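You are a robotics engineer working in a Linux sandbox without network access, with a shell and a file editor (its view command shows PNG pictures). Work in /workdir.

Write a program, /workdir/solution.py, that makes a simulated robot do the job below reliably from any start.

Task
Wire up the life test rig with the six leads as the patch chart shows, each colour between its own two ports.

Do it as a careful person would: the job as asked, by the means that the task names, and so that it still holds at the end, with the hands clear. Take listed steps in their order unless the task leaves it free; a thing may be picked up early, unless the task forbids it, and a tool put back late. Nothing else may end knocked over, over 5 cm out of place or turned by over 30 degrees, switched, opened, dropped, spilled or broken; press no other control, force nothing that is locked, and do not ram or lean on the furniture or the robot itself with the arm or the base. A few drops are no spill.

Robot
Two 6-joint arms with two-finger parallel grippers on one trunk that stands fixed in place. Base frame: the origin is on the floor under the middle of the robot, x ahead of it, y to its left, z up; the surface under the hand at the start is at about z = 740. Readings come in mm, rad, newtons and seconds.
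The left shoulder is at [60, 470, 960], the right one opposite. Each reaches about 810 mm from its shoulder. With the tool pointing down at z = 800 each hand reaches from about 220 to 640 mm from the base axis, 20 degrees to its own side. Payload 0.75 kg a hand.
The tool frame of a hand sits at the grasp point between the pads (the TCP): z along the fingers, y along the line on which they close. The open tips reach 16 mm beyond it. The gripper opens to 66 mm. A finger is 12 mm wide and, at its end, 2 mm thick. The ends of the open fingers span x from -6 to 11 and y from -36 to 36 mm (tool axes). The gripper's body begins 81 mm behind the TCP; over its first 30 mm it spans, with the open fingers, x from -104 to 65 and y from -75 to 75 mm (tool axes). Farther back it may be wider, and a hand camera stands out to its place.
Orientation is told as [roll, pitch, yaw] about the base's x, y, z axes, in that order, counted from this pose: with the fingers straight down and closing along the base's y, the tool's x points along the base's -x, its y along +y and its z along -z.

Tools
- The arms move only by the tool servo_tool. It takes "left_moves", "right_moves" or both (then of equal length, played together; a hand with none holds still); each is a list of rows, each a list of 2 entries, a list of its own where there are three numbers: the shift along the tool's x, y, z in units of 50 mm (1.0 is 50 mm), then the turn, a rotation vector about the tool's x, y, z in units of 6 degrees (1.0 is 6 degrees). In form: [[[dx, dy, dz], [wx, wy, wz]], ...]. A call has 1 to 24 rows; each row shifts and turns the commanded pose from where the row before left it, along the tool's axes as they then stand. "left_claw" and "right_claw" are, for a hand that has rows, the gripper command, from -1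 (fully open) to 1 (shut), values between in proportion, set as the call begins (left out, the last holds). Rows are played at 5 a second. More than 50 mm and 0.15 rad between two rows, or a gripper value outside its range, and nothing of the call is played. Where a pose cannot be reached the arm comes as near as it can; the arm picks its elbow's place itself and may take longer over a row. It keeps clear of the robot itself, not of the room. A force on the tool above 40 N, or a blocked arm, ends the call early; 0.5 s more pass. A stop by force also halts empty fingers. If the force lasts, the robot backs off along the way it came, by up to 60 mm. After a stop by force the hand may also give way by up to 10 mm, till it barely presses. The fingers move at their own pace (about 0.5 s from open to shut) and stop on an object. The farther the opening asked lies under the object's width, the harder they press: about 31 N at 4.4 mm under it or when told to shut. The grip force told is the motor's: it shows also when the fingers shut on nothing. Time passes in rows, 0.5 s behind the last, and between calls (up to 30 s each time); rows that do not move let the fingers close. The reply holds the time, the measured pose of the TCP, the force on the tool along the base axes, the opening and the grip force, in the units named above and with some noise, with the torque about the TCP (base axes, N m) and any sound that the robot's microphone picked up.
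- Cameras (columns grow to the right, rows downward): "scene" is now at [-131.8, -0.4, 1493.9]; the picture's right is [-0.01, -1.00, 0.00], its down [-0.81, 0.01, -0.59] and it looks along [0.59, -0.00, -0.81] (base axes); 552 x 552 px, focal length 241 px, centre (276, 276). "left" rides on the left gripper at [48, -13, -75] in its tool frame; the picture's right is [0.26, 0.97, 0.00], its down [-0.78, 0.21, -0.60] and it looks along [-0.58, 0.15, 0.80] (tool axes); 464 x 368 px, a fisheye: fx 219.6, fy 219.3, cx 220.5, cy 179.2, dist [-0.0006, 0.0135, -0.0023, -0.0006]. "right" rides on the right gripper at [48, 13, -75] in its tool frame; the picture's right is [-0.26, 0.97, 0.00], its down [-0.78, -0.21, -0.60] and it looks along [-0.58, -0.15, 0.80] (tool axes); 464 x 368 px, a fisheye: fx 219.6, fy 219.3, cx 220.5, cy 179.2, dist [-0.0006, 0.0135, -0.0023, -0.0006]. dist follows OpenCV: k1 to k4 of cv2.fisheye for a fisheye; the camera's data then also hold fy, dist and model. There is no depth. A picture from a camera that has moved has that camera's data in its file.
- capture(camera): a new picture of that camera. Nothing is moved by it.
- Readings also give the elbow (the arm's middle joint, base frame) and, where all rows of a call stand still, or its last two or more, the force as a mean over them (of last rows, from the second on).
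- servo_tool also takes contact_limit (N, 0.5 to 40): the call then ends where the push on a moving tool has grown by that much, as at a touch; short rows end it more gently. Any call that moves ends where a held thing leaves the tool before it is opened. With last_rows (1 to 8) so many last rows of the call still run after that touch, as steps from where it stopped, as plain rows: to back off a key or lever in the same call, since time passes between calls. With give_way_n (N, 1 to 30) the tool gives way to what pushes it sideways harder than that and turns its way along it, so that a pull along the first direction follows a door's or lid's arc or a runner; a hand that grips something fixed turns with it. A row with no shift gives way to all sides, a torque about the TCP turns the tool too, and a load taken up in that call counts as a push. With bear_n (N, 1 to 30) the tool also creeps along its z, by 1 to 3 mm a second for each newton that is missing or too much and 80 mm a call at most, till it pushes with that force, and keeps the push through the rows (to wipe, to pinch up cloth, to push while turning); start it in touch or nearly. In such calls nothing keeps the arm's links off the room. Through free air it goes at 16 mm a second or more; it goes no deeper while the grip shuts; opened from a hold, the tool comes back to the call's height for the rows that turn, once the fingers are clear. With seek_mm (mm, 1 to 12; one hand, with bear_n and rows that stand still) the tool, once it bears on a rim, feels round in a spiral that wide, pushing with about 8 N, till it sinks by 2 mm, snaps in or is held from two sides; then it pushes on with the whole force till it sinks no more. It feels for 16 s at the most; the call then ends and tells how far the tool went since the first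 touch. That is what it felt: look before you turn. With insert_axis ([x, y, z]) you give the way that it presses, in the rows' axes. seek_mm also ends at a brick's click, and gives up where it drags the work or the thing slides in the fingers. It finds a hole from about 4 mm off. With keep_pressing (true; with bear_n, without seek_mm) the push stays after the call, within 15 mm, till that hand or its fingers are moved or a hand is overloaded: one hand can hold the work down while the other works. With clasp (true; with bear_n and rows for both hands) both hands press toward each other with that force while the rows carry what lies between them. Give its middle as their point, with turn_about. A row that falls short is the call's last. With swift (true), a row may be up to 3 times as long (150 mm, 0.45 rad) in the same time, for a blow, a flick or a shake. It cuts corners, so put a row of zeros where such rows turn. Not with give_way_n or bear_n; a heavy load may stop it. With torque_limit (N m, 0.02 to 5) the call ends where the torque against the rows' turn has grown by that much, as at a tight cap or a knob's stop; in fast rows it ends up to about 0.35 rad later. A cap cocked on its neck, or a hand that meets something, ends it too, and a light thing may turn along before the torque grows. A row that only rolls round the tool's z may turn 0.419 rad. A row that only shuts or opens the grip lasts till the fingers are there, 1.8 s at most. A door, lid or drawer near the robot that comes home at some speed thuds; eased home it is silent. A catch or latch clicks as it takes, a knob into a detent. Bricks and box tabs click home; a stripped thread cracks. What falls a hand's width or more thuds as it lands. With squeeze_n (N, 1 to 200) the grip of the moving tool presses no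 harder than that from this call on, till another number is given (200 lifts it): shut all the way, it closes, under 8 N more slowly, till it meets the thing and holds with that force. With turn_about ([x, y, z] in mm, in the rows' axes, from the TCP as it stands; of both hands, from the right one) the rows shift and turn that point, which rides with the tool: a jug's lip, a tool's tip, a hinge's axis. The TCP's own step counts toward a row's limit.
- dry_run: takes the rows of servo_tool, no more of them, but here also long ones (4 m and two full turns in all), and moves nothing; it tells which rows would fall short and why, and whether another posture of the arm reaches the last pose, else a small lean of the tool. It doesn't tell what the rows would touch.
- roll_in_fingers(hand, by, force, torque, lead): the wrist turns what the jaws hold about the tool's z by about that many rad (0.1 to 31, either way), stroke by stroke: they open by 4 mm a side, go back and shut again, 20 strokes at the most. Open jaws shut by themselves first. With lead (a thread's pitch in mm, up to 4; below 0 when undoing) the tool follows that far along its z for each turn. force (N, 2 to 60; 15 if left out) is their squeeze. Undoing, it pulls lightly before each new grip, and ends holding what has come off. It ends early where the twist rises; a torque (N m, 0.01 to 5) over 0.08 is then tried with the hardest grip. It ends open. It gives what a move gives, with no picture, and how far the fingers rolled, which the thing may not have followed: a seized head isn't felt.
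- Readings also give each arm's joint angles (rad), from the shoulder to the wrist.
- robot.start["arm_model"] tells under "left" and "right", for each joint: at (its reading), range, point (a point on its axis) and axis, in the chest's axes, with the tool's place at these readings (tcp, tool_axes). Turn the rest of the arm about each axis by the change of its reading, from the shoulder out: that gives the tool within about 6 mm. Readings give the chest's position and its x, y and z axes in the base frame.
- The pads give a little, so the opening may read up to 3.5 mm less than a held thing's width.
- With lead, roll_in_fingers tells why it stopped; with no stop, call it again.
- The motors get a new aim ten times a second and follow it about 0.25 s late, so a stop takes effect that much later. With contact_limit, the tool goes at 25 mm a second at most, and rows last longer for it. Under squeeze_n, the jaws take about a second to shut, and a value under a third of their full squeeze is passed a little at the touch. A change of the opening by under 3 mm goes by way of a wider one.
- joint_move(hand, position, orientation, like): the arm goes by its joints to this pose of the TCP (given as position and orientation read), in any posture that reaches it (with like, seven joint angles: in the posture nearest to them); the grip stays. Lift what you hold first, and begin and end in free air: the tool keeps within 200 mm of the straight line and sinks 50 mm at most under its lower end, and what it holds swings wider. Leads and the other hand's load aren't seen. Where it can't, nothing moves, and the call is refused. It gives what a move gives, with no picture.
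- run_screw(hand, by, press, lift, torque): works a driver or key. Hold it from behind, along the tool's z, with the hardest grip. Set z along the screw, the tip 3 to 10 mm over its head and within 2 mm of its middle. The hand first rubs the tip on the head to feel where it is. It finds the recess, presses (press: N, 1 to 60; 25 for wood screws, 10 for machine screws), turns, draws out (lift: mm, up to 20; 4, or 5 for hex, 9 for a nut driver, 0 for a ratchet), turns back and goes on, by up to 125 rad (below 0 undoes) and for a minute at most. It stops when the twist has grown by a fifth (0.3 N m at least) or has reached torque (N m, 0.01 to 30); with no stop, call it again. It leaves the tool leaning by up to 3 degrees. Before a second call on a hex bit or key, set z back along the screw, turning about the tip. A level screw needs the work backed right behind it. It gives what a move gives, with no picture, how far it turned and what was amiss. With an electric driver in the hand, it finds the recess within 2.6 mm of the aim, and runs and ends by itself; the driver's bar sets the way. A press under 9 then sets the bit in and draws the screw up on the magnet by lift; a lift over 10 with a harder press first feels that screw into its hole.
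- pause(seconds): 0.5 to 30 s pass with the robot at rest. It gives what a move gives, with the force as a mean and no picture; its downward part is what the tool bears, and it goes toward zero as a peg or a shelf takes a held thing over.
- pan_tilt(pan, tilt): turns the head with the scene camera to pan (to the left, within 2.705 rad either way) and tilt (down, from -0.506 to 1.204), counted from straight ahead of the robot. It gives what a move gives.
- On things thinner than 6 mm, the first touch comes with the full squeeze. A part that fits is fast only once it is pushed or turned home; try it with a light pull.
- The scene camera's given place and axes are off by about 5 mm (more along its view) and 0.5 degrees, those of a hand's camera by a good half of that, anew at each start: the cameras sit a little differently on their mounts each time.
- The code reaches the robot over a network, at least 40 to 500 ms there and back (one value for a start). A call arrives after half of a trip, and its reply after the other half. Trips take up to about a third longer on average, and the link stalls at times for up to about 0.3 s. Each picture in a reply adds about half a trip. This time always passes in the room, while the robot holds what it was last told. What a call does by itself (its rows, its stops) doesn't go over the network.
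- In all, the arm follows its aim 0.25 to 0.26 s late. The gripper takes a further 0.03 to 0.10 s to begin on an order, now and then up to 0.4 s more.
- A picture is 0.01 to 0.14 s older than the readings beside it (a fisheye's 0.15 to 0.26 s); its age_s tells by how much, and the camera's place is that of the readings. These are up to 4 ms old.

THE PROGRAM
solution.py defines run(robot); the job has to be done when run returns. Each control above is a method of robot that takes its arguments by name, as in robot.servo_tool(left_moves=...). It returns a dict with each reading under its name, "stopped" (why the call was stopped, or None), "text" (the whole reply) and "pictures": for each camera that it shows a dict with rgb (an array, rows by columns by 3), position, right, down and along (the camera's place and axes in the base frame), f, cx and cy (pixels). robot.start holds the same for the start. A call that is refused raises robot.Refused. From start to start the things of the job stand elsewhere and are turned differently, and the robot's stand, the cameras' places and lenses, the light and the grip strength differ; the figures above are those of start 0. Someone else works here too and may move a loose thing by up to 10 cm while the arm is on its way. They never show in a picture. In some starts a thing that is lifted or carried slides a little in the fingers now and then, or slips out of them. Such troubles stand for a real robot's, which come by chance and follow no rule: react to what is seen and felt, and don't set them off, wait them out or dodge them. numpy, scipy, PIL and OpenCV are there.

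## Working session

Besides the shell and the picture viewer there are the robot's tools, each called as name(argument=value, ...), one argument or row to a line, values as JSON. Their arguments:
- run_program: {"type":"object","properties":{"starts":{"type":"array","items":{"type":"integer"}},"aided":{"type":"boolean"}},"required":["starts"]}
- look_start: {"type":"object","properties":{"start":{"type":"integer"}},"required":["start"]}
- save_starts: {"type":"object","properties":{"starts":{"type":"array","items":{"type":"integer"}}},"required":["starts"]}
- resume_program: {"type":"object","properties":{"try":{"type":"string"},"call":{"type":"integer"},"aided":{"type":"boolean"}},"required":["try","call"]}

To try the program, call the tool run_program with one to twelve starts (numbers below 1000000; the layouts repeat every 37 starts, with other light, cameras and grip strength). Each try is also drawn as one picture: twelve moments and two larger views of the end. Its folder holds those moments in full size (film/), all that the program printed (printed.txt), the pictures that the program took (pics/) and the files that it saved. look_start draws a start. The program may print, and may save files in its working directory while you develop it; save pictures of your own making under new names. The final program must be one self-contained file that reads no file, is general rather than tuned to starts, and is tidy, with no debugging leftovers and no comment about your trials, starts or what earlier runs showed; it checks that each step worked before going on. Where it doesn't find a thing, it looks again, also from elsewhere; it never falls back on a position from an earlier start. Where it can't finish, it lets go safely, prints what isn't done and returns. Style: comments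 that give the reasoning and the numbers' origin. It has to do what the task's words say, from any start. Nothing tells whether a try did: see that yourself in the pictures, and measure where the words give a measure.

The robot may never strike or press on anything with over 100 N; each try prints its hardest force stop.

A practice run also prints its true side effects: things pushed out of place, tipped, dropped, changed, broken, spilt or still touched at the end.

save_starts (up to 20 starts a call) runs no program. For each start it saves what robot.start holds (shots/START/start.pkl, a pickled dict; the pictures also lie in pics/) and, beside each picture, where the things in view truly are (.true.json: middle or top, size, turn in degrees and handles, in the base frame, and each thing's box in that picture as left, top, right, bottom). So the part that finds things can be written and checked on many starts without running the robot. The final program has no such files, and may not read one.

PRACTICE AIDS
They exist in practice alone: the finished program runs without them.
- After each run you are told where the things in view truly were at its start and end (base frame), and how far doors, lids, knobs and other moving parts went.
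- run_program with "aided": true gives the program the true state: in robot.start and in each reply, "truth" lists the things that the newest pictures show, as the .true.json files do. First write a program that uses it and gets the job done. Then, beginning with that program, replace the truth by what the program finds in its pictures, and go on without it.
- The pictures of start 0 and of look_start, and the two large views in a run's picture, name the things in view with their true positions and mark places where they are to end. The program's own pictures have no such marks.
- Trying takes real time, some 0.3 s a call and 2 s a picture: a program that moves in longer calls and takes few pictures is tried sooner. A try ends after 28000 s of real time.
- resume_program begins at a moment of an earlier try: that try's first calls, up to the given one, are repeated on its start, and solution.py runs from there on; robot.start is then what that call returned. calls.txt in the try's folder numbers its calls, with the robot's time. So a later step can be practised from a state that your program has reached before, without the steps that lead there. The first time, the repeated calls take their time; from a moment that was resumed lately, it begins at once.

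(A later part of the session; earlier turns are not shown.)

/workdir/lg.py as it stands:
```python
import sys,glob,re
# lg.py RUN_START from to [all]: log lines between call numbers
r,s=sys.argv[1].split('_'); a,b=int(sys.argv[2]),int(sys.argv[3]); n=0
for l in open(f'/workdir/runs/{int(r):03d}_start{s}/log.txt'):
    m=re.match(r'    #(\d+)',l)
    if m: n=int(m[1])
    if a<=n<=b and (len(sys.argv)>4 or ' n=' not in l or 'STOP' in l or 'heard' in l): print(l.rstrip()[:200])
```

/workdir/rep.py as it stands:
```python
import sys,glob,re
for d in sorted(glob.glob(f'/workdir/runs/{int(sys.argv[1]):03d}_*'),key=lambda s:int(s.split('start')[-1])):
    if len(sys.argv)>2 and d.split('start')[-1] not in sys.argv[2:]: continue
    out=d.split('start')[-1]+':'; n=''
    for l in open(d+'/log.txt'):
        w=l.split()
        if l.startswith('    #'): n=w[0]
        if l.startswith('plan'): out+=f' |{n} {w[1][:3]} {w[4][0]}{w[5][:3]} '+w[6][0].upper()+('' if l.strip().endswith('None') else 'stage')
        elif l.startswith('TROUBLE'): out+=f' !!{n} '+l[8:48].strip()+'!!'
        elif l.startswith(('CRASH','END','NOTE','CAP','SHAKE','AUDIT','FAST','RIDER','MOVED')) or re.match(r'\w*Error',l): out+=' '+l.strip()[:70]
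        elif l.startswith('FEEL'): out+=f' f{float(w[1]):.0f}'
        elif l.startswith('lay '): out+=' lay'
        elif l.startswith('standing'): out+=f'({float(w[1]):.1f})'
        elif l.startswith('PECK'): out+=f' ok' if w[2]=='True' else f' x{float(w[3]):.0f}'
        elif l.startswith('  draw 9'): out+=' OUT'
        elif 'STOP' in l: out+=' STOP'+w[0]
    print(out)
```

run_program(
  starts=[25,26,27,28,29,30,31,32,33,34,35,36],
  aided=false,
)

```text
start 25: the program ran to its end; ended at 1100 s after 771 calls; force stops 0; side effects: none; picture: runs/044_start25/film.png
truly, at the start (base frame, mm): red lead middle [338.0, 323.0, 743.0]; red plug middle [238.0, 280.0, 746.0], turned -87.0 degrees; red plug middle [240.0, 242.0, 746.0], turned -87.0 degrees; green lead middle [423.0, -463.0, 743.0]; green plug middle [330.0, -375.0, 746.0], turned -125.0 degrees; green plug middle [309.0, -406.0, 746.0], turned -125.0 degrees; black lead middle [496.0, -269.0, 743.0]; black plug middle [392.0, -196.0, 746.0], turned -116.0 degrees; black plug middle [374.0, -228.0, 746.0], turned -113.0 degrees; yellow lead middle [445.0, 548.0, 743.0]; yellow plug middle [330.0, 492.0, 746.0], turned -55.0 degrees; yellow plug middle [351.0, 461.0, 746.0], turned -55.0 degrees; blue lead middle [490.0, 297.0, 743.0]; blue plug middle [364.0, 321.0, 746.0], turned -92.0 degrees; blue plug middle [363.0, 283.0, 746.0], turned -92.0 degrees; white lead middle [551.0, -312.0, 743.0]
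truly, at the end (base frame, mm): red lead middle [427.0, 125.0, 802.0]; red plug middle [360.0, 40.0, 798.0], turned -99.0 degrees; red plug middle [509.0, 112.0, 814.0], turned -92.0 degrees; green lead middle [444.0, 91.0, 817.0]; green plug middle [363.0, 83.0, 798.0], turned 83.0 degrees; black lead middle [557.0, -10.0, 819.0]; black plug middle [499.0, -26.0, 813.0], turned 173.0 degrees; black plug middle [507.0, 67.0, 813.0], turned -90.0 degrees; yellow lead middle [442.0, -103.0, 820.0]; yellow plug middle [495.0, -110.0, 813.0], turned -94.0 degrees; yellow plug middle [355.0, -3.0, 798.0], turned 86.0 degrees; blue lead middle [470.0, -74.0, 867.0]; blue plug middle [494.0, -152.0, 813.0], turned -92.0 degrees; blue plug middle [352.0, -46.0, 798.0], turned 86.0 degrees; white lead middle [435.0, -75.0, 808.0]; white plug middle [347.0, -89.0, 798.0], turned -4.0 degrees
filled 12

start 26: the program ran to its end; ended at 1251 s after 898 calls; force stops 2, the hardest at 40 N; side effects: none; picture: runs/044_start26/film.png
truly, at the start (base frame, mm): red lead middle [454.0, 362.0, 743.0]; red plug middle [332.0, 389.0, 746.0], turned -100.0 degrees; red plug middle [324.0, 352.0, 746.0], turned -92.0 degrees; green lead middle [581.0, -428.0, 743.0]; green plug middle [467.0, -370.0, 746.0], turned -108.0 degrees; green plug middle [455.0, -406.0, 746.0], turned -108.0 degrees; black lead middle [454.0, -270.0, 743.0]; black plug middle [344.0, -205.0, 746.0], turned -112.0 degrees; black plug middle [329.0, -240.0, 746.0], turned -112.0 degrees; yellow lead middle [452.0, 419.0, 743.0]; yellow plug middle [353.0, 497.0, 746.0], turned -116.0 degrees; yellow plug middle [332.0, 466.0, 746.0], turned -115.0 degrees; blue lead middle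 [601.0, 236.0, 743.0]; blue plug middle [484.0, 279.0, 746.0], turned -110.0 degrees; blue plug middle [471.0, 244.0, 746.0], turned -110.0 degrees; white lead middle [443.0, -346.0, 743.0]
truly, at the end (base frame, mm): red lead middle [497.0, 133.0, 818.0]; red plug middle [420.0, 49.0, 798.0], turned 179.0 degrees; green lead middle [516.0, 161.0, 823.0]; green plug middle [418.0, 92.0, 798.0], turned 89.0 degrees; green plug middle [555.0, 166.0, 813.0], turned -178.0 degrees; black lead middle [635.0, 41.0, 841.0]; black plug middle [568.0, 77.0, 813.0], turned -178.0 degrees; black plug middle [563.0, -25.0, 813.0], turned -18.0 degrees; yellow lead middle [510.0, -24.0, 812.0]; yellow plug middle [422.0, 6.0, 798.0], turned 96.0 degrees; yellow plug middle [558.0, -109.0, 813.0], turned -20.0 degrees; blue lead middle [485.0, -133.0, 824.0]; blue plug middle [424.0, -36.0, 798.0], turned 88.0 degrees; blue plug middle [556.0, -151.0, 813.0], turned -92.0 degrees; white lead middle [521.0, -132.0, 815.0]; white plug middle [427.0, -79.0, 798.0], turned 91.0 degrees
filled 12

start 27: the program ran to its end; ended at 1607 s after 965 calls; force stops 1, the hardest at 40 N; side effects: none; picture: runs/044_start27/film.png
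truly, at the start (base frame, mm): red lead middle [426.0, 469.0, 743.0]; red plug middle [298.0, 476.0, 746.0], turned -85.0 degrees; red plug middle [301.0, 439.0, 746.0], turned -85.0 degrees; green lead middle [397.0, -372.0, 743.0]; green plug middle [305.0, -282.0, 746.0], turned -126.0 degrees; green plug middle [283.0, -313.0, 746.0], turned -126.0 degrees; black lead middle [511.0, -164.0, 743.0]; black plug middle [395.0, -110.0, 746.0], turned -106.0 degrees; black plug middle [384.0, -147.0, 746.0], turned -106.0 degrees; yellow lead middle [588.0, 594.0, 743.0]; yellow plug middle [459.0, 588.0, 746.0], turned -79.0 degrees; yellow plug middle [467.0, 551.0, 746.0], turned -79.0 degrees; blue lead middle [480.0, 356.0, 743.0]; blue plug middle [353.0, 367.0, 746.0], turned -87.0 degrees; blue plug middle [355.0, 330.0, 746.0], turned -87.0 degrees; white lead middle [598.0, -266.0, 743.0]
truly, at the end (base frame, mm): red lead middle [478.0, 128.0, 818.0]; red plug middle [543.0, 232.0, 813.0], turned -83.0 degrees; red plug middle [381.0, 84.0, 798.0], turned 86.0 degrees; green lead middle [464.0, 226.0, 821.0]; green plug middle [384.0, 127.0, 798.0], turned 85.0 degrees; green plug middle [534.0, 277.0, 813.0], turned -77.0 degrees; black lead middle [578.0, 127.0, 824.0]; black plug middle [490.0, 49.0, 813.0], turned 108.0 degrees; yellow lead middle [445.0, -38.0, 816.0]; yellow plug middle [514.0, -31.0, 813.0], turned 122.0 degrees; yellow plug middle [377.0, 42.0, 798.0], turned -92.0 degrees; blue lead middle [481.0, -76.0, 810.0]; blue plug middle [526.0, -72.0, 814.0], turned -85.0 degrees; blue plug middle [374.0, -1.0, 798.0], turned -4.0 degrees; white lead middle [426.0, -63.0, 801.0]; white plug middle [370.0, -44.0, 798.0], turned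 -94.0 degrees
filled 12

start 28: the program ran to its end; ended at 1398 s after 787 calls; force stops 0; side effects: none; picture: runs/044_start28/film.png
truly, at the start (base frame, mm): red lead middle [468.0, 355.0, 743.0]; red plug middle [344.0, 387.0, 746.0], turned -96.0 degrees; red plug middle [340.0, 349.0, 746.0], turned -96.0 degrees; green lead middle [466.0, -459.0, 743.0]; green plug middle [364.0, -381.0, 746.0], turned -119.0 degrees; green plug middle [346.0, -414.0, 746.0], turned -119.0 degrees; black lead middle [526.0, -205.0, 743.0]; black plug middle [401.0, -171.0, 746.0], turned -96.0 degrees; black plug middle [398.0, -209.0, 746.0], turned -98.0 degrees; yellow lead middle [519.0, 477.0, 743.0]; yellow plug middle [390.0, 484.0, 746.0], turned -85.0 degrees; yellow plug middle [394.0, 446.0, 746.0], turned -85.0 degrees; blue lead middle [468.0, 208.0, 743.0]; blue plug middle [345.0, 229.0, 746.0], turned -99.0 degrees; blue plug middle [339.0, 191.0, 746.0], turned -99.0 degrees; white lead middle [424.0, -206.0, 743.0]
truly, at the end (base frame, mm): red lead middle [480.0, 122.0, 818.0]; red plug middle [532.0, 103.0, 813.0], turned -159.0 degrees; red plug middle [406.0, 69.0, 798.0], turned 88.0 degrees; green lead middle [484.0, 74.0, 824.0]; green plug middle [408.0, 112.0, 798.0], turned 85.0 degrees; black lead middle [591.0, -25.0, 824.0]; black plug middle [546.0, -26.0, 813.0], turned 149.0 degrees; yellow lead middle [492.0, -68.0, 809.0]; yellow plug middle [404.0, 26.0, 798.0], turned 3.0 degrees; blue lead middle [519.0, -35.0, 836.0]; blue plug middle [401.0, -17.0, 798.0], turned -179.0 degrees; blue plug middle [554.0, -151.0, 813.0], turned -18.0 degrees; white lead middle [489.0, -66.0, 830.0]; white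 plug middle [399.0, -60.0, 799.0], turned -2.0 degrees; white plug middle [548.0, -68.0, 813.0], turned -85.0 degrees; switch lead middle [468.0, 595.0, 742.0]
filled 12

start 29: the program ran to its end; ended at 1616 s after 924 calls; force stops 0; side effects: none; picture: runs/044_start29/film.png
truly, at the start (base frame, mm): red lead middle [420.0, 159.0, 743.0]; red plug middle [291.0, 161.0, 746.0], turned -82.0 degrees; red plug middle [297.0, 123.0, 746.0], turned -82.0 degrees; green lead middle [584.0, -515.0, 743.0]; green plug middle [472.0, -452.0, 746.0], turned -110.0 degrees; green plug middle [459.0, -488.0, 746.0], turned -110.0 degrees; black lead middle [463.0, -330.0, 743.0]; black plug middle [337.0, -309.0, 746.0], turned -91.0 degrees; black plug middle [336.0, -347.0, 746.0], turned -91.0 degrees; yellow lead middle [481.0, 321.0, 743.0]; yellow plug middle [355.0, 342.0, 746.0], turned -91.0 degrees; yellow plug middle [354.0, 304.0, 746.0], turned -91.0 degrees; blue lead middle [543.0, 146.0, 743.0]; blue plug middle [407.0, 152.0, 746.0], turned -92.0 degrees; blue plug middle [428.0, 115.0, 746.0], turned -84.0 degrees; white lead middle [593.0, -340.0, 743.0]
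truly, at the end (base frame, mm): red lead middle [526.0, 32.0, 831.0]; red plug middle [421.0, -12.0, 798.0], turned 170.0 degrees; red plug middle [573.0, 17.0, 813.0], turned -112.0 degrees; green lead middle [531.0, 84.0, 806.0]; green plug middle [426.0, 32.0, 798.0], turned 166.0 degrees; green plug middle [563.0, 61.0, 813.0], turned -92.0 degrees; black lead middle [607.0, -74.0, 816.0]; black plug middle [543.0, -117.0, 813.0], turned 89.0 degrees; black plug middle [582.0, -27.0, 814.0], turned -25.0 degrees; yellow lead middle [517.0, -94.0, 841.0]; yellow plug middle [417.0, -54.0, 798.0], turned 172.0 degrees; yellow plug middle [543.0, -201.0, 813.0], turned -24.0 degrees; blue lead middle [526.0, -121.0, 845.0]; blue plug middle [413.0, -97.0, 798.0], turned 173.0 degrees; blue plug middle [543.0, -243.0, 813.0], turned -24.0 degrees; white lead middle [479.0, -112.0, 839.0]
filled 12

start 30: the program ran to its end; ended at 2121 s after 1093 calls; force stops 11, the hardest at 44 N; side effects: none; picture: runs/044_start30/film.png
truly, at the start (base frame, mm): red lead middle [324.0, 286.0, 743.0]; red plug middle [210.0, 320.0, 746.0], turned -114.0 degrees; red plug middle [194.0, 286.0, 746.0], turned -114.0 degrees; green lead middle [456.0, -423.0, 743.0]; green plug middle [329.0, -411.0, 746.0], turned -87.0 degrees; green plug middle [331.0, -449.0, 746.0], turned -87.0 degrees; black lead middle [537.0, -326.0, 743.0]; black plug middle [430.0, -255.0, 746.0], turned -115.0 degrees; black plug middle [414.0, -290.0, 746.0], turned -115.0 degrees; yellow lead middle [509.0, 387.0, 743.0]; yellow plug middle [381.0, 395.0, 746.0], turned -85.0 degrees; yellow plug middle [384.0, 357.0, 746.0], turned -85.0 degrees; blue lead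 middle [514.0, 232.0, 742.0]; blue plug middle [395.0, 256.0, 746.0], turned -103.0 degrees; blue plug middle [386.0, 219.0, 746.0], turned -103.0 degrees; white lead middle [364.0, -294.0, 743.0]
truly, at the end (base frame, mm): red lead middle [324.0, 286.0, 743.0]; red plug middle [210.0, 320.0, 746.0], turned -114.0 degrees; red plug middle [194.0, 286.0, 746.0], turned -114.0 degrees; green lead middle [455.0, -418.0, 743.0]; green plug middle [328.0, -411.0, 746.0], turned -86.0 degrees; green plug middle [331.0, -448.0, 746.0], turned -86.0 degrees; black lead middle [515.0, -4.0, 814.0]; black plug middle [450.0, -55.0, 813.0], turned -109.0 degrees; black plug middle [454.0, 37.0, 814.0], turned -87.0 degrees; yellow lead middle [509.0, 390.0, 743.0]; yellow plug middle [380.0, 395.0, 746.0], turned -85.0 degrees; yellow plug middle [385.0, 359.0, 747.0], turned -83.0 degrees; blue lead middle [510.0, 236.0, 743.0]; blue plug middle [387.0, 257.0, 746.0], turned -100.0 degrees; blue plug middle [386.0, 221.0, 746.0], turned -102.0 degrees; white lead middle [370.0, -273.0, 743.0]
filled 2

start 31: the program ran to its end; ended at 1150 s after 781 calls; force stops 0; side effects: none; picture: runs/044_start31/film.png
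truly, at the start (base frame, mm): red lead middle [631.0, 469.0, 743.0]; red plug middle [503.0, 472.0, 746.0], turned -84.0 degrees; red plug middle [507.0, 436.0, 746.0], turned -78.0 degrees; green lead middle [436.0, -272.0, 743.0]; green plug middle [308.0, -278.0, 746.0], turned -79.0 degrees; green plug middle [315.0, -315.0, 746.0], turned -79.0 degrees; black lead middle [403.0, -165.0, 743.0]; black plug middle [303.0, -83.0, 746.0], turned -121.0 degrees; black plug middle [284.0, -116.0, 746.0], turned -121.0 degrees; yellow lead middle [635.0, 550.0, 743.0]; blue lead middle [514.0, 402.0, 743.0]; blue plug middle [386.0, 390.0, 746.0], turned -76.0 degrees; blue plug middle [396.0, 353.0, 746.0], turned -76.0 degrees; white lead middle [639.0, -191.0, 743.0]; white plug middle [525.0, -130.0, 746.0], turned -89.0 degrees; white plug middle [525.0, -168.0, 746.0], turned -89.0 degrees
truly, at the end (base frame, mm): red lead middle [498.0, 140.0, 844.0]; red plug middle [420.0, 131.0, 798.0], turned 92.0 degrees; green lead middle [521.0, 170.0, 851.0]; green plug middle [419.0, 174.0, 798.0], turned 87.0 degrees; black lead middle [616.0, 131.0, 850.0]; black plug middle [547.0, 94.0, 813.0], turned -179.0 degrees; black plug middle [552.0, 195.0, 813.0], turned -87.0 degrees; yellow lead middle [498.0, 103.0, 817.0]; yellow plug middle [421.0, 88.0, 798.0], turned -161.0 degrees; yellow plug middle [546.0, 10.0, 813.0], turned -22.0 degrees; blue lead middle [493.0, 51.0, 814.0]; blue plug middle [545.0, -32.0, 813.0], turned -21.0 degrees; blue plug middle [423.0, 45.0, 798.0], turned 6.0 degrees; white lead middle [519.0, 39.0, 836.0]; white plug middle [424.0, 2.0, 798.0], turned 4.0 degrees; white plug middle [547.0, 52.0, 814.0], turned -68.0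 degrees
filled 12

start 32: the program ran to its end; ended at 1175 s after 812 calls; force stops 0; side effects: none; picture: runs/044_start32/film.png
truly, at the start (base frame, mm): red lead middle [594.0, 407.0, 743.0]; red plug middle [489.0, 480.0, 746.0], turned -116.0 degrees; red plug middle [472.0, 446.0, 746.0], turned -116.0 degrees; green lead middle [426.0, -335.0, 743.0]; green plug middle [307.0, -286.0, 746.0], turned -104.0 degrees; green plug middle [298.0, -323.0, 746.0], turned -104.0 degrees; black lead middle [461.0, -75.0, 743.0]; black plug middle [331.0, -87.0, 746.0], turned -65.0 degrees; black plug middle [348.0, -121.0, 746.0], turned -65.0 degrees; yellow lead middle [486.0, 629.0, 743.0]; yellow plug middle [362.0, 596.0, 746.0], turned -67.0 degrees; yellow plug middle [377.0, 562.0, 746.0], turned -67.0 degrees; blue lead middle [592.0, 349.0, 744.0]; blue plug middle [468.0, 375.0, 746.0], turned -94.0 degrees; blue plug middle [465.0, 337.0, 746.0], turned -94.0 degrees; white lead middle [418.0, -201.0, 743.0]
truly, at the end (base frame, mm): red lead middle [505.0, 160.0, 820.0]; red plug middle [407.0, 179.0, 798.0], turned 93.0 degrees; green lead middle [501.0, 187.0, 826.0]; green plug middle [402.0, 221.0, 798.0], turned 94.0 degrees; green plug middle [551.0, 279.0, 813.0], turned 117.0 degrees; black lead middle [610.0, 153.0, 809.0]; black plug middle [575.0, 103.0, 813.0], turned 88.0 degrees; yellow lead middle [452.0, 61.0, 835.0]; yellow plug middle [553.0, 21.0, 813.0], turned -21.0 degrees; yellow plug middle [411.0, 136.0, 798.0], turned -149.0 degrees; blue lead middle [515.0, 76.0, 856.0]; blue plug middle [415.0, 93.0, 798.0], turned 108.0 degrees; blue plug middle [542.0, -19.0, 813.0], turned -163.0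 degrees; white lead middle [507.0, 77.0, 832.0]; white plug middle [420.0, 50.0, 798.0], turned 12.0 degrees; white plug middle [564.0, 62.0, 813.0], turned -54.0 degrees
filled 12

start 33: the program ran to its end; ended at 1643 s after 1017 calls; force stops 1, the hardest at 40 N; side effects: none; picture: runs/044_start33/film.png
truly, at the start (base frame, mm): red lead middle [381.0, 182.0, 745.0]; red plug middle [306.0, 167.0, 746.0], turned -123.0 degrees; red plug middle [285.0, 135.0, 746.0], turned -123.0 degrees; green lead middle [427.0, -379.0, 743.0]; green plug middle [301.0, -361.0, 746.0], turned -90.0 degrees; green plug middle [301.0, -399.0, 746.0], turned -90.0 degrees; black lead middle [589.0, -287.0, 743.0]; black plug middle [461.0, -280.0, 746.0], turned -56.0 degrees; black plug middle [482.0, -311.0, 746.0], turned -56.0 degrees; yellow lead middle [438.0, 317.0, 743.0]; yellow plug middle [323.0, 374.0, 746.0], turned -108.0 degrees; yellow plug middle [311.0, 338.0, 746.0], turned -108.0 degrees; blue lead middle [534.0, 145.0, 743.0]; blue plug middle [426.0, 206.0, 746.0], turned -120.0 degrees; blue plug middle [407.0, 173.0, 746.0], turned -120.0 degrees; white lead middle [518.0, -407.0, 743.0]
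truly, at the end (base frame, mm): red lead middle [506.0, 16.0, 809.0]; red plug middle [564.0, 31.0, 813.0], turned -102.0 degrees; red plug middle [415.0, -31.0, 798.0], turned -102.0 degrees; green lead middle [519.0, 77.0, 804.0]; green plug middle [421.0, 12.0, 798.0], turned 168.0 degrees; black lead middle [603.0, -58.0, 832.0]; black plug middle [559.0, -14.0, 813.0], turned -107.0 degrees; yellow lead middle [483.0, -182.0, 828.0]; yellow plug middle [409.0, -74.0, 798.0], turned 80.0 degrees; yellow plug middle [545.0, -194.0, 813.0], turned -165.0 degrees; blue lead middle [519.0, -131.0, 867.0]; blue plug middle [547.0, -236.0, 813.0], turned 83.0 degrees; blue plug middle [403.0, -116.0, 798.0], turned 82.0 degrees; white lead middle [486.0, -146.0, 809.0]; white plug middle [396.0, -159.0, 798.0], turned -7.0 degrees; white plug middle [543.0, -153.0, 814.0], turned -84.0 degrees
filled 12

start 34: the program ran to its end; ended at 1442 s after 793 calls; force stops 0; side effects: none; picture: runs/044_start34/film.png
truly, at the start (base frame, mm): red lead middle [594.0, 319.0, 743.0]; red plug middle [485.0, 386.0, 746.0], turned -113.0 degrees; red plug middle [470.0, 351.0, 746.0], turned -113.0 degrees; green lead middle [626.0, -341.0, 743.0]; green plug middle [505.0, -381.0, 746.0], turned -63.0 degrees; green plug middle [522.0, -415.0, 746.0], turned -63.0 degrees; black lead middle [561.0, -231.0, 743.0]; black plug middle [451.0, -165.0, 746.0], turned -112.0 degrees; black plug middle [437.0, -200.0, 746.0], turned -112.0 degrees; yellow lead middle [427.0, 492.0, 743.0]; yellow plug middle [299.0, 483.0, 746.0], turned -77.0 degrees; yellow plug middle [308.0, 446.0, 746.0], turned -77.0 degrees; blue lead middle [528.0, 223.0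, 743.0]; blue plug middle [434.0, 211.0, 746.0], turned -120.0 degrees; blue plug middle [415.0, 178.0, 746.0], turned -120.0 degrees; white lead middle [425.0, -261.0, 743.0]
truly, at the end (base frame, mm): red lead middle [499.0, 140.0, 812.0]; red plug middle [412.0, 54.0, 798.0], turned 173.0 degrees; red plug middle [554.0, 133.0, 813.0], turned -87.0 degrees; green lead middle [506.0, 174.0, 803.0]; green plug middle [413.0, 97.0, 798.0], turned 173.0 degrees; green plug middle [557.0, 177.0, 813.0], turned -86.0 degrees; black lead middle [602.0, 34.0, 810.0]; black plug middle [550.0, 0.0, 813.0], turned 75.0 degrees; black plug middle [552.0, 87.0, 813.0], turned -94.0 degrees; yellow lead middle [444.0, -86.0, 812.0]; yellow plug middle [548.0, -84.0, 813.0], turned -22.0 degrees; yellow plug middle [411.0, 11.0, 798.0], turned -179.0 degrees; blue lead middle [486.0, -38.0, 826.0]; blue plug middle [547.0, -126.0, 813.0], turned -19.0 degrees; blue plug middle [410.0, -32.0, 798.0], turned 3.0 degrees; white lead middle [512.0, -118.0, 814.0]
filled 12

start 35: the program ran to its end; ended at 1421 s after 907 calls; force stops 0; side effects: none; picture: runs/044_start35/film.png
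truly, at the start (base frame, mm): red lead middle [519.0, 357.0, 743.0]; red plug middle [393.0, 379.0, 746.0], turned -91.0 degrees; red plug middle [392.0, 341.0, 746.0], turned -91.0 degrees; green lead middle [411.0, -370.0, 743.0]; green plug middle [322.0, -278.0, 746.0], turned -128.0 degrees; green plug middle [299.0, -308.0, 746.0], turned -128.0 degrees; black lead middle [587.0, -175.0, 743.0]; black plug middle [458.0, -159.0, 746.0], turned -81.0 degrees; black plug middle [463.0, -197.0, 746.0], turned -81.0 degrees; yellow lead middle [406.0, 411.0, 742.0]; yellow plug middle [324.0, 387.0, 746.0], turned -123.0 degrees; yellow plug middle [303.0, 355.0, 746.0], turned -123.0 degrees; blue lead middle [531.0, 231.0, 743.0]; blue plug middle [443.0, 214.0, 746.0], turned -121.0 degrees; blue plug middle [423.0, 181.0, 746.0], turned -121.0 degrees; white lead middle [517.0, -288.0, 743.0]
truly, at the end (base frame, mm): red lead middle [515.0, 144.0, 822.0]; red plug middle [570.0, 147.0, 814.0], turned -90.0 degrees; red plug middle [423.0, 71.0, 798.0], turned 88.0 degrees; green lead middle [542.0, 97.0, 831.0]; green plug middle [422.0, 115.0, 798.0], turned 84.0 degrees; green plug middle [571.0, 191.0, 816.0], turned -179.0 degrees; black lead middle [611.0, 81.0, 822.0]; black plug middle [568.0, 101.0, 813.0], turned 177.0 degrees; yellow lead middle [517.0, 6.0, 819.0]; yellow plug middle [424.0, 28.0, 798.0], turned -88.0 degrees; yellow plug middle [562.0, -72.0, 813.0], turned 145.0 degrees; blue lead middle [542.0, -16.0, 845.0]; blue plug middle [559.0, -114.0, 813.0], turned -91.0 degrees; blue plug middle [425.0, -14.0, 798.0], turned -1.0 degrees; white lead middle [511.0, -71.0, 807.0]; white plug middle [425.0, -57.0, 798.0], turned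 -91.0 degrees
filled 12

start 36: the program ran to its end; ended at 1501 s after 892 calls; force stops 2, the hardest at 40 N; side effects: none; picture: runs/044_start36/film.png
truly, at the start (base frame, mm): red lead middle [553.0, 252.0, 744.0]; red plug middle [428.0, 279.0, 746.0], turned -95.0 degrees; red plug middle [424.0, 241.0, 746.0], turned -98.0 degrees; green lead middle [365.0, -354.0, 743.0]; green plug middle [238.0, -340.0, 746.0], turned -88.0 degrees; green plug middle [239.0, -378.0, 746.0], turned -88.0 degrees; black lead middle [424.0, -287.0, 743.0]; black plug middle [299.0, -251.0, 746.0], turned -88.0 degrees; black plug middle [300.0, -289.0, 746.0], turned -88.0 degrees; yellow lead middle [553.0, 291.0, 744.0]; yellow plug middle [455.0, 375.0, 746.0], turned -120.0 degrees; yellow plug middle [437.0, 343.0, 746.0], turned -114.0 degrees; blue lead middle [426.0, 100.0, 743.0]; blue plug middle [321.0, 116.0, 746.0], turned -123.0 degrees; blue plug middle [300.0, 84.0, 746.0], turned -123.0 degrees; white lead middle [386.0, -518.0, 743.0]
truly, at the end (base frame, mm): red lead middle [453.0, 29.0, 811.0]; red plug middle [500.0, 21.0, 813.0], turned -1.0 degrees; red plug middle [369.0, -55.0, 798.0], turned -96.0 degrees; green lead middle [478.0, -21.0, 850.0]; green plug middle [371.0, -13.0, 798.0], turned 175.0 degrees; green plug middle [500.0, 66.0, 813.0], turned -99.0 degrees; black lead middle [556.0, -43.0, 820.0]; black plug middle [495.0, -105.0, 813.0], turned -114.0 degrees; black plug middle [501.0, -24.0, 813.0], turned -108.0 degrees; yellow lead middle [474.0, -98.0, 862.0]; yellow plug middle [493.0, -189.0, 813.0], turned 63.0 degrees; yellow plug middle [367.0, -98.0, 798.0], turned 85.0 degrees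; blue lead middle [441.0, -235.0, 821.0]; blue plug middle [364.0, -141.0, 798.0], turned 177.0 degrees; blue plug middle [491.0, -231.0, 813.0], turned 179.0 degrees; white lead middle [475.0, -227.0, 816.0]
filled 12
```

```bash
cd /workdir && cp -r src src_044 && python rep.py 44
```

```text
25: |#43 bla bNEG Rstage |#69 bla bNEG L f2 ok(0.1) |#109 bla cCOM Lstage |#129 bla cCOM L f-1 ok(-0.0) |#169 whi c1 R f-2 ok(-0.0) |#210 whi sC R f-2 ok(0.1) |#248 yel c2 Lstage |#275 yel c2 Rstage |#301 yel c2 R f-2 ok(0.2) |#341 yel sA R f-20 !!#369 the plug has pivoted in the fingers!! lay |#381 yel sA R f-2 ok(-0.1) |#420 blu c3 Lstage |#447 blu c3 Rstage |#474 blu c3 R f-1 ok(-0.3) |#515 blu sB R !!#526 the plug sits askew in the fingers!! lay |#538 blu sB R f-1 ok(-0.3) |#578 red bPOS L f-1 ok(0.3) |#618 red sFEE L f-1 x1 ok(-0.0) |#662 gre bEAR Rstage |#689 gre bEAR L f2 ok(0.1) |#734 gre sEAR L f0 ok(-0.1) END 12 t 1100.30 cpu 46.37
26: |#43 bla bNEG Rstage |#68 bla bNEG Lstage |#93 bla bNEG L lay STOP#107 !!#107 the plug slipped out of the fingers!! |#116 bla bNEG L f-1 ok(-0.2) |#154 bla cCOM Lstage |#174 bla cCOM L f-1 STOP#197 ok(-0.2) !!#221 no plug to be had!! |#237 whi c1 R f-4 ok(-2.0) |#291 whi sC Rstage |#311 whi sC R !!#314 the plug is gone!! |#319 whi sC R f-0 ok(-0.1) |#362 yel c2 Lstage |#388 yel c2 Rstage |#413 yel c2 R RIDER 551.76 f-1 ok(0.8) |#464 yel sA Rstage |#484 yel sA R f-3 ok(0.4) |#524 blu c3 Lstage |#549 blu c3 Rstage |#577 blu c3 R f-1 ok(0.4) |#617 blu sB Rstage STOP#631 |#640 blu sB R f-1 ok(-0.7) |#678 red bPOS L f-1 ok(-0.3) |#716 red sFEE L f-1 ok(-0.6) |#753 gre bEAR Rstage |#778 gre bEAR Lstage |#803 gre bEAR L f-0 ok(-1.0) |#844 gre sEAR Lstage |#864 gre sEAR L f-0 ok(-0.3) END 12 t 1251.10 cpu 55.59
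27: |#42 bla bNEG Rstage |#69 bla bNEG L f-1 ok(0.4) |#108 bla cCOM Lstage |#127 bla cCOM Lstage |#148 bla cCOM L f-0 ok(0.3) MOVED battery 0.52 (-7.5 2.50 0.09) |#213 whi c1 R f-2 ok(0.5) |#250 whi sC Rstage |#270 whi sC R f-2 ok(-0.2) |#307 yel c2 Lstage |#333 yel c2 Rstage |#360 yel c2 R f-0 ok(-0.6) STOP#402 |#409 yel sA Rstage MOVED sample 0.53 (-25.0 -17.5 0.00) MOVED counter 0.62 (-35.0 -47.5 0.24) AUDIT white lead in sample C 0.98 |#460 yel sA Rstage |#481 yel sA R f-5 ok(-0.1) MOVED sample 0.81 (-2.50 -15.0 0.00) MOVED battery 0.76 (-2.50 -12.5 0.00) MOVED counter 0.61 (0.00 -15.0 0.00) |#547 blu c3 Lstage |#575 blu c3 R f-3 ok(0.4) |#615 blu sB R lay |#635 blu sB R f-2 ok(-0.1) |#673 red bPOS L f-1 ok(0.1) |#713 red sFEE Lstage |#733 red sFEE L f-2 ok(-0.6) |#772 gre bEAR Rstage |#799 gre bEAR Lstage |#825 gre bEAR L f-1 ok(0.3) |#866 gre sEAR L f-0 ok(-0.3) |#912 whi sC Rstage |#932 whi sC R f-1 ok(0.3) END 12 t 1606.70 cpu 63.40
28: |#43 bla bNEG Rstage |#70 bla bNEG L f1 ok(0.1) |#110 bla cCOM Lstage |#130 bla cCOM L f-0 ok(0.0) |#166 whi c1 R f-2 ok(-0.8) |#203 whi sC Rstage |#223 whi sC R f-2 ok(-0.1) |#261 yel c2 Lstage |#286 yel c2 Rstage |#311 yel c2 R f-0 x1 x0 x0 f-1 ok(-0.2) |#368 yel sA Rstage |#388 yel sA R f-2 ok(1.4)(-0.8) |#433 blu c3 Lstage |#458 blu c3 Rstage |#484 blu c3 R f1 ok(0.3) |#524 blu sB R f-1 ok(-0.3) |#562 red bPOS L f0 ok(0.2) |#605 red sFEE L f-1 ok(-0.0) |#641 gre bEAR Rstage |#666 gre bEAR Lstage |#694 gre bEAR L f-0 x-1 x-1 ok(0.4) |#748 gre sEAR L f2 ok(-0.0) END 12 t 1397.20 cpu 47.84
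29: |#42 bla bNEG Rstage |#70 bla bNEG Lstage |#101 bla bNEG L !!#112 the plug sits askew in the fingers!! lay |#127 bla bNEG L !!#138 the plug sits askew in the fingers!! lay |#154 bla bNEG L !!#165 the plug sits askew in the fingers!! lay |#185 bla bNEG Lstage |#211 bla bNEG L !!#222 the plug sits askew in the fingers!! lay |#239 bla bNEG L f1 ok(0.5) |#278 bla cCOM Lstage |#298 bla cCOM Rstage |#321 bla cCOM R f2 ok(-0.3) |#362 whi c1 R f-1 ok(0.5) |#404 whi sC R f1 ok(0.5) |#440 yel c2 Lstage |#468 yel c2 Rstage |#492 yel c2 R f1 ok(0.4) |#529 yel sA R f-1 ok(0.2) |#567 blu c3 Lstage |#594 blu c3 Rstage |#618 blu c3 R f1 ok(-0.5) |#655 blu sB R f-0 ok(0.2) |#695 red bPOS L f1 ok(-0.1) |#733 red sFEE Lstage |#753 red sFEE L f1 ok(-0.3) |#791 gre bEAR Rstage |#817 gre bEAR Lstage |#844 gre bEAR L f1 ok(0.2) |#882 gre sEAR L f2 ok(-0.2) END 12 t 1615.20 cpu 57.40
30: !!#43 no arm reaches the port!! !!#48 no arm reaches the port!! !!#53 no arm reaches the port!! !!#58 no arm reaches the port!! !!#63 no arm reaches the port!! !!#68 no arm reaches the port!! !!#73 no arm reaches the port!! !!#78 no arm reaches the port!! !!#83 no arm reaches the port!! !!#88 no arm reaches the port!! !!#93 no arm reaches the port!! !!#98 no arm reaches the port!! !!#103 no arm reaches the port!! !!#108 no arm reaches the port!! !!#113 no arm reaches the port!! !!#118 no arm reaches the port!! !!#123 no arm reaches the port!! !!#128 no arm reaches the port!! !!#133 no arm reaches the port!! !!#138 no arm reaches the port!! |#143 whi sC R !!#148 the plug is gone!! |#154 whi sC Rstage !!#159 the plug is gone!! |#165 whi sC R !!#195 the fingers do not get down beside the p!! |#212 whi sC Rstage STOP#240 !!#242 the fingers do not get down beside the p!! |#253 whi sC Rstage !!#258 the plug is gone!!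 |#268 bla bNEG L !!#273 the plug is gone!! |#279 bla bNEG Rstage STOP#295 |#313 bla bNEG Rstage STOP#330 |#346 bla bNEG Rstage |#373 bla bNEG Lstage STOP#386 |#409 bla bNEG L f-1 ok(0.5) |#451 bla cCOM Lstage |#472 bla cCOM L !!#483 the plug sits askew in the fingers!! lay |#495 bla cCOM L f1 ok(-0.3) !!#533 no arm reaches the port!! !!#538 no arm reaches the port!! !!#543 no arm reaches the port!! !!#548 no arm reaches the port!! !!#553 no arm reaches the port!! !!#558 no arm reaches the port!! !!#563 no arm reaches the port!! !!#568 no arm reaches the port!! !!#573 no arm reaches the port!! !!#578 no arm reaches the port!! !!#583 no arm reaches the port!! !!#588 no arm reaches the port!! !!#593 no arm reaches the port!! !!#598 no arm reaches the port!! !!#603 no arm reaches the port!! !!#608 no arm reaches the port!! !!#613 no arm reaches the port!! !!#618 no arm reaches the port!! !!#623 no arm reaches the port!! !!#628 no arm reaches the port!! |#633 whi sC Rstage !!#638 the plug is gone!! |#648 whi sC Rstage STOP#679 !!#681 the fingers do not get down beside the p!! |#692 whi sC Rstage !!#721 the fingers do not get down beside the p!! |#735 whi sC Rstage !!#765 the fingers do not get down beside the p!! |#778 whi sC Rstage !!#808 the fingers do not get down beside the p!! !!#815 no arm reaches the port!! !!#820 no arm reaches the port!! !!#825 no arm reaches the port!! !!#830 no arm reaches the port!! !!#835 no arm reaches the port!! !!#840 no arm reaches the port!! !!#845 no arm reaches the port!! !!#850 no arm reaches the port!! !!#855 no arm reaches the port!! !!#860 no arm reaches the port!! !!#865 no arm reaches the port!! !!#870 no arm reaches the port!! !!#875 no arm reaches the port!! !!#880 no arm reaches the port!! !!#885 no arm reaches the port!! !!#890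 no arm reaches the port!! !!#895 no arm reaches the port!! !!#900 no arm reaches the port!! !!#905 no arm reaches the port!! !!#910 no arm reaches the port!! |#919 whi sC Lstage !!#922 the plug is gone!! |#931 whi sC Rstage !!#961 the fingers do not get down beside the p!! |#971 whi sC Rstage STOP#978 STOP#987 !!#1005 the fingers do not get down beside the p!! |#1014 whi sC Rstage !!#1044 the fingers do not get down beside the p!! |#1058 whi sC Lstage STOP#1063 STOP#1071 STOP#1079 STOP#1087 !!#1089 the fingers do not get down beside the p!! END 2 t 2120.10 cpu 89.59
31: |#42 bla bNEG Rstage |#69 bla bNEG L f-1 ok(-0.1) |#112 bla cCOM Lstage |#132 bla cCOM L f-1 ok(-0.2) |#170 whi c1 Rstage |#196 whi c1 R f-1 ok(-0.9) |#246 whi sC R f-2 ok(-0.1) |#287 yel c2 Lstage |#314 yel c2 Rstage |#340 yel c2 R f-1 ok(0.0) |#381 yel sA Rstage |#401 yel sA R f-1 ok(0.6) |#438 blu c3 Lstage |#469 blu c3 R f-1 ok(0.1) |#511 blu sB R f-1 ok(0.1) |#548 red bPOS L f-1 ok(-0.1) |#586 red sFEE Lstage |#606 red sFEE L f-1 ok(-0.3) |#642 gre bEAR Rstage |#670 gre bEAR L f1 ok(0.0) |#719 gre sEAR Lstage |#739 gre sEAR L f-1 ok(1.9)(1.4) END 12 t 1149.50 cpu 49.35
32: |#46 bla bNEG Rstage |#73 bla bNEG Lstage |#99 bla bNEG L f-1 ok(-0.1) |#143 bla cCOM Lstage |#164 bla cCOM L f-2 ok(-0.4) |#201 whi c1 R f0 ok(-0.1) |#244 whi sC Rstage |#264 whi sC R f-0 ok(0.1) |#301 yel c2 Lstage |#331 yel c2 R f0 ok(-0.2) |#368 yel sA R f1 ok(0.1) |#404 blu c3 Lstage |#430 blu c3 Rstage |#458 blu c3 R f1 ok(-0.6) |#498 blu sB Rstage |#518 blu sB R f-0 ok(-0.5) |#555 red bPOS L f-1 ok(-0.0) |#599 red sFEE Lstage |#619 red sFEE L f-1 ok(0.4) |#659 gre bEAR Rstage |#685 gre bEAR Lstage |#711 gre bEAR L f0 ok(-0.2) |#756 gre sEAR Lstage |#776 gre sEAR L f-1 ok(0.1) END 12 t 1174.50 cpu 50.89
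33: |#42 bla bNEG Rstage |#70 bla bNEG Lstage |#94 bla bNEG L f-3 ok(0.1) |#137 bla cCOM Lstage |#158 bla cCOM Rstage !!#190 no plug to be had!! |#195 bla cCOM Rstage |#216 bla cCOM Rstage |#237 bla cCOM Rstage |#258 bla cCOM R f1 ok(-0.6) |#293 whi c1 R f0 ok(-0.1) |#332 whi sC Rstage |#352 whi sC R f0 ok(-0.1) |#391 yel c2 Lstage |#418 yel c2 Rstage |#442 yel c2 R f2 ok(1.7)(2.5) OUT f0 ok(1.7)(2.2) OUT f0 ok(1.8)(4.5) OUT f2 !!#562 the plug sits askew in the fingers!! lay |#579 yel c2 R STOP#586 f-1 ok(-0.2) |#626 yel sA Rstage |#647 yel sA R f1 ok(0.5) |#683 blu c3 Lstage |#710 blu c3 Rstage |#734 blu c3 R f-0 ok(-0.2) |#774 blu sB R f1 ok(-0.3) |#810 red bPOS L f-1 ok(0.2) |#847 red sFEE L f-1 ok(-0.8) |#883 gre bEAR Rstage |#916 gre bEAR Lstage |#942 gre bEAR L f1 ok(-0.3) |#981 gre sEAR L f-0 ok(0.1) END 12 t 1642.90 cpu 60.16
34: |#43 bla bNEG Rstage |#69 bla bNEG Lstage |#94 bla bNEG L f-1 ok(-0.1) |#133 bla cCOM Lstage |#153 bla cCOM L f-0 ok(0.5) |#190 whi c1 R f-1 ok(0.0) |#230 whi sC Rstage |#250 whi sC R f0 ok(0.5) |#288 yel c2 Lstage |#315 yel c2 Rstage |#340 yel c2 R f-0 ok(1.1) |#381 yel sA Rstage |#401 yel sA R f-1 ok(-0.4) |#438 blu c3 Lstage |#466 blu c3 Rstage |#491 blu c3 R f-1 ok(-0.5) |#529 blu sB R f-2 ok(-0.1) |#568 red bPOS L f-1 ok(0.4) |#606 red sFEE Lstage |#626 red sFEE L f-1 ok(-0.1) |#665 gre bEAR Rstage |#693 gre bEAR Lstage |#719 gre bEAR L f-1 ok(-0.3) |#758 gre sEAR L f-2 ok(0.1) END 12 t 1441.20 cpu 47.71
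35: |#43 bla bNEG Rstage |#68 bla bNEG Lstage |#94 bla bNEG L f0 ok(0.2) |#131 bla cCOM Lstage !!#156 no plug to be had!! |#161 bla cCOM L f-3 ok(0.3) |#203 whi c1 R f-1 ok(0.3) |#243 whi sC Rstage |#263 whi sC R f1 ok(0.2) |#302 yel c2 Lstage |#330 yel c2 Rstage |#355 yel c2 Rstage |#380 yel c2 R f1 ok(0.2) |#416 yel sA Rstage |#436 yel sA R f-0 ok(0.2) |#472 blu c3 Lstage |#500 blu c3 Rstage |#525 blu c3 R f0 ok(-0.5) |#569 blu sB Rstage |#589 blu sB R f-1 ok(0.5) |#626 red bPOS L f-1 ok(0.5) |#670 red sFEE Lstage |#690 red sFEE L f-1 ok(0.0) |#730 gre bEAR Rstage |#755 gre bEAR Lstage |#781 gre bEAR L lay |#810 gre bEAR L f0 ok(2.1)(-1.5) |#868 gre sEAR L f-0 ok(0.1) END 12 t 1420.60 cpu 55.53
36: |#44 bla bNEG Rstage |#72 bla bNEG Lstage |#97 bla bNEG L f-1 ok(-0.7) |#139 bla cCOM Lstage |#160 bla cCOM L !!#171 the plug sits askew in the fingers!! lay |#183 bla cCOM L f-1 ok(0.0) |#219 whi c1 R f-1 x-0 ok(-0.2) |#263 whi sC Rstage |#283 whi sC R f-0 ok(-1.1) |#321 yel c2 Lstage RIDER 3654.20 |#355 yel c2 Rstage STOP#381 |#390 yel c2 R f-1 ok(0.2) |#433 yel sA R f0 ok(0.2) |#472 blu c3 Lstage |#498 blu c3 Rstage STOP#517 |#526 blu c3 R f-1 ok(0.3) |#576 blu sB Rstage |#597 blu sB R f1 ok(0.1) |#637 red bPOS L !!#649 the plug sits askew in the fingers!! lay |#666 red bPOS L f-0 ok(-0.4) |#709 red sFEE Lstage |#729 red sFEE L f-1 ok(-0.4) |#767 gre bEAR Rstage |#795 gre bEAR Lstage |#820 gre bEAR L f-0 ok(0.2) |#858 gre sEAR L f-1 ok(0.1) END 12 t 1500.60 cpu 54.73
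```

```bash
cd /workdir && python lg.py 44_30 0 45 | grep -v "pic\|survey" | cut -c1-260; python lg.py 44_30 138 166 | grep -v pic; cp runs/044_start30/film.png v/b.png; python - <<'EOF'
import cv2,glob
f=sorted(glob.glob('/workdir/runs/044_start30/pics/*scene.png'))[:2]; print(f)
im=cv2.imread(f[-1]); cv2.imwrite('/workdir/v/a.png',cv2.resize(im[120:400,60:500],None,fx=2.5,fy=2.5,interpolation=cv2.INTER_CUBIC))
EOF
```

```text
sample 0.64 (465 -142 -0.06)
battery 0.92 (460 85 0.06)
counter 0.86 (452 -118 -0.09)
chart 0.58 (588 50 -0.08) 1.25 0.15 (1.00 0.00 3.0 4.0 5.0 1.00 0.00 2.00 2.00 5.0 3.0 4.0)
chart 0.57 (589 49.8 -0.08) 2.55 0.36 (1.00 0.00 3.0 4.0 5.0 1.00 0.00 2.00 2.00 5.0 3.0 4.0)
front 297.50
boxes [(465 -141 -0.06) (461 88 0.05) (452 -115 -0.08)] shift (0.09 2.20) [(0.01 -0.00 0.01 -0.02 0.02 0.01 -0.23 1.69 0.96 2.18 -2.29 -2.10 -0.00 0.00 0.00) (-0.01 -0.00 -0.00 0.06 0.00 -0.01 0.20 -2
== red
scene red [[(352 271) -0.05 0.83] [(405 300) -0.55 0.76] [(310 302) -2.80 0.64] [(369 317) 0.20 0.60]]
inspect left (352 271 746) [[(294 304) -2.98 0.45] [(401 310) -0.37 0.43] [(280 267) -2.98 0.42] [(371 321) 2.79 0.36] [(400 278) 0.18 0.35] [(332 276) 0.18 0.35] [(363 271) -0.18 0.30]]
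TROUBLE no arm reaches the port
== red
scene red [[(351 271) -0.05 0.85] [(405 300) -0.54 0.76] [(316 304) -2.78 0.64] [(370 317) 0.19 0.59]]
inspect left (394 257 746) [[(394 261) 2.95 0.96] [(385 224) 2.94 0.95]]
TROUBLE no arm reaches the port
== white
scene white [[(384 75) 1.62 0.79] [(530 583) 0.00 0.78] [(294 -129) 3.07 0.78] [(333 630) -3.10 0.75] [(305 86) -3.12 0.74]]
inspect left (384 75 746) [[(352 72) 1.61 0.61] [(309 81) -2.46 0.54] [(348 -3.4) -1.69 0.50]]
plan white lead in sample C right (352 72) 1.61 0.65 0.00 None
hover []
TROUBLE the plug is gone
== white
scene white [[(384 76) 1.61 0.80] [(296 -128) 3.02 0.77] [(530 583) 0.00 0.75] [(333 630) -3.09 0.74] [(304 86) -3.13 0.73]]
inspect left (384 76 746) [[(316 74) 1.43 0.65] [(350 71) 1.61 0.58] [(346 -1.96) -1.68 0.46]]
staging 502.57
plan white lead in sample C right (316 74) 1.43 0.17 0 [(428 -476) -1.31 right]
hover []
TROUBLE the plug is gone
== white
scene white [[(384 75) 1.61 0.80] [(530 583) 0.00 0.78] [(296 -128) 3.03 0.77] [(333 630) -3.10 0.74] [(305 86) -3.12 0.71]]
inspect left (384 75 746) [[(352 73) 1.60 0.63] [(303 81) -2.99 0.51] [(348 -1.19) -1.70 0.49]]
plan white lead in sample C right (352 73) 1.60 0.65 0.00 None
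['/workdir/runs/044_start30/pics/000_scene.png', '/workdir/runs/044_start30/pics/006_scene.png']
```

View /workdir/v/a.png

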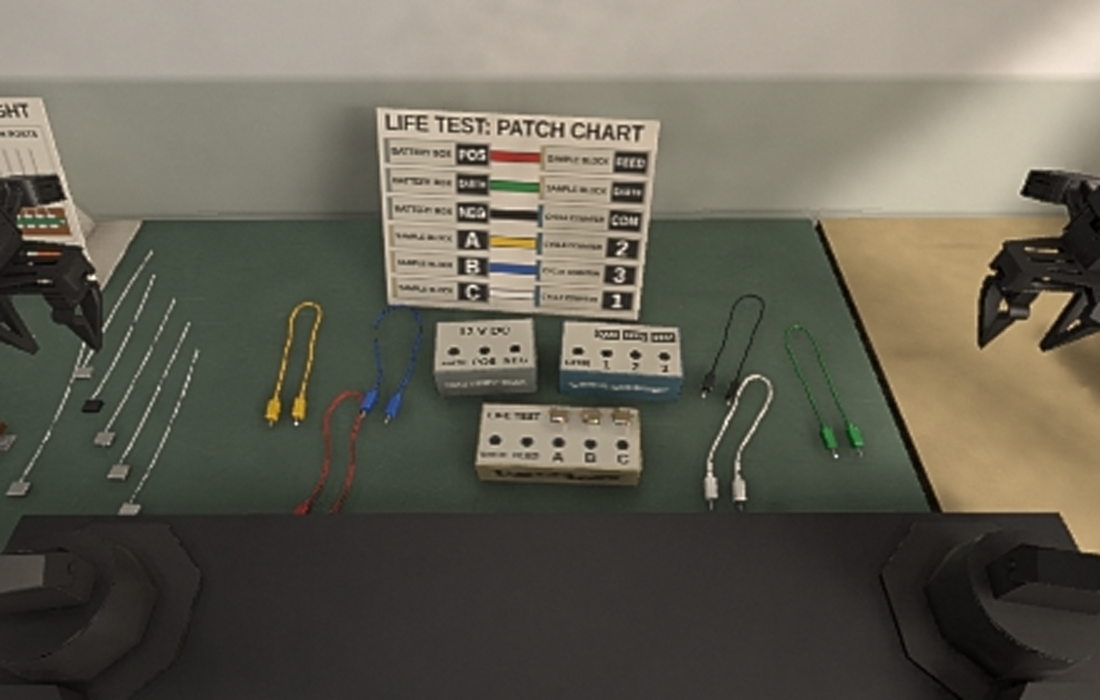

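save_starts(
  starts=[25,26,27,28,29,30,31,32,33,34,35,36],
)

```text
shots/25: start.pkl, pics/000_scene.true.json, pics/000_right.true.json, pics/000_left.true.json
shots/26: start.pkl, pics/000_scene.true.json, pics/000_right.true.json, pics/000_left.true.json
shots/27: start.pkl, pics/000_scene.true.json, pics/000_right.true.json, pics/000_left.true.json
shots/28: start.pkl, pics/000_scene.true.json, pics/000_right.true.json, pics/000_left.true.json
shots/29: start.pkl, pics/000_scene.true.json, pics/000_right.true.json, pics/000_left.true.json
shots/30: start.pkl, pics/000_scene.true.json, pics/000_right.true.json, pics/000_left.true.json
shots/31: start.pkl, pics/000_scene.true.json, pics/000_right.true.json, pics/000_left.true.json
shots/32: start.pkl, pics/000_scene.true.json, pics/000_right.true.json, pics/000_left.true.json
shots/33: start.pkl, pics/000_scene.true.json, pics/000_right.true.json, pics/000_left.true.json
shots/34: start.pkl, pics/000_scene.true.json, pics/000_right.true.json, pics/000_left.true.json
shots/35: start.pkl, pics/000_scene.true.json, pics/000_right.true.json, pics/000_left.true.json
shots/36: start.pkl, pics/000_scene.true.json, pics/000_right.true.json, pics/000_left.true.json
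```

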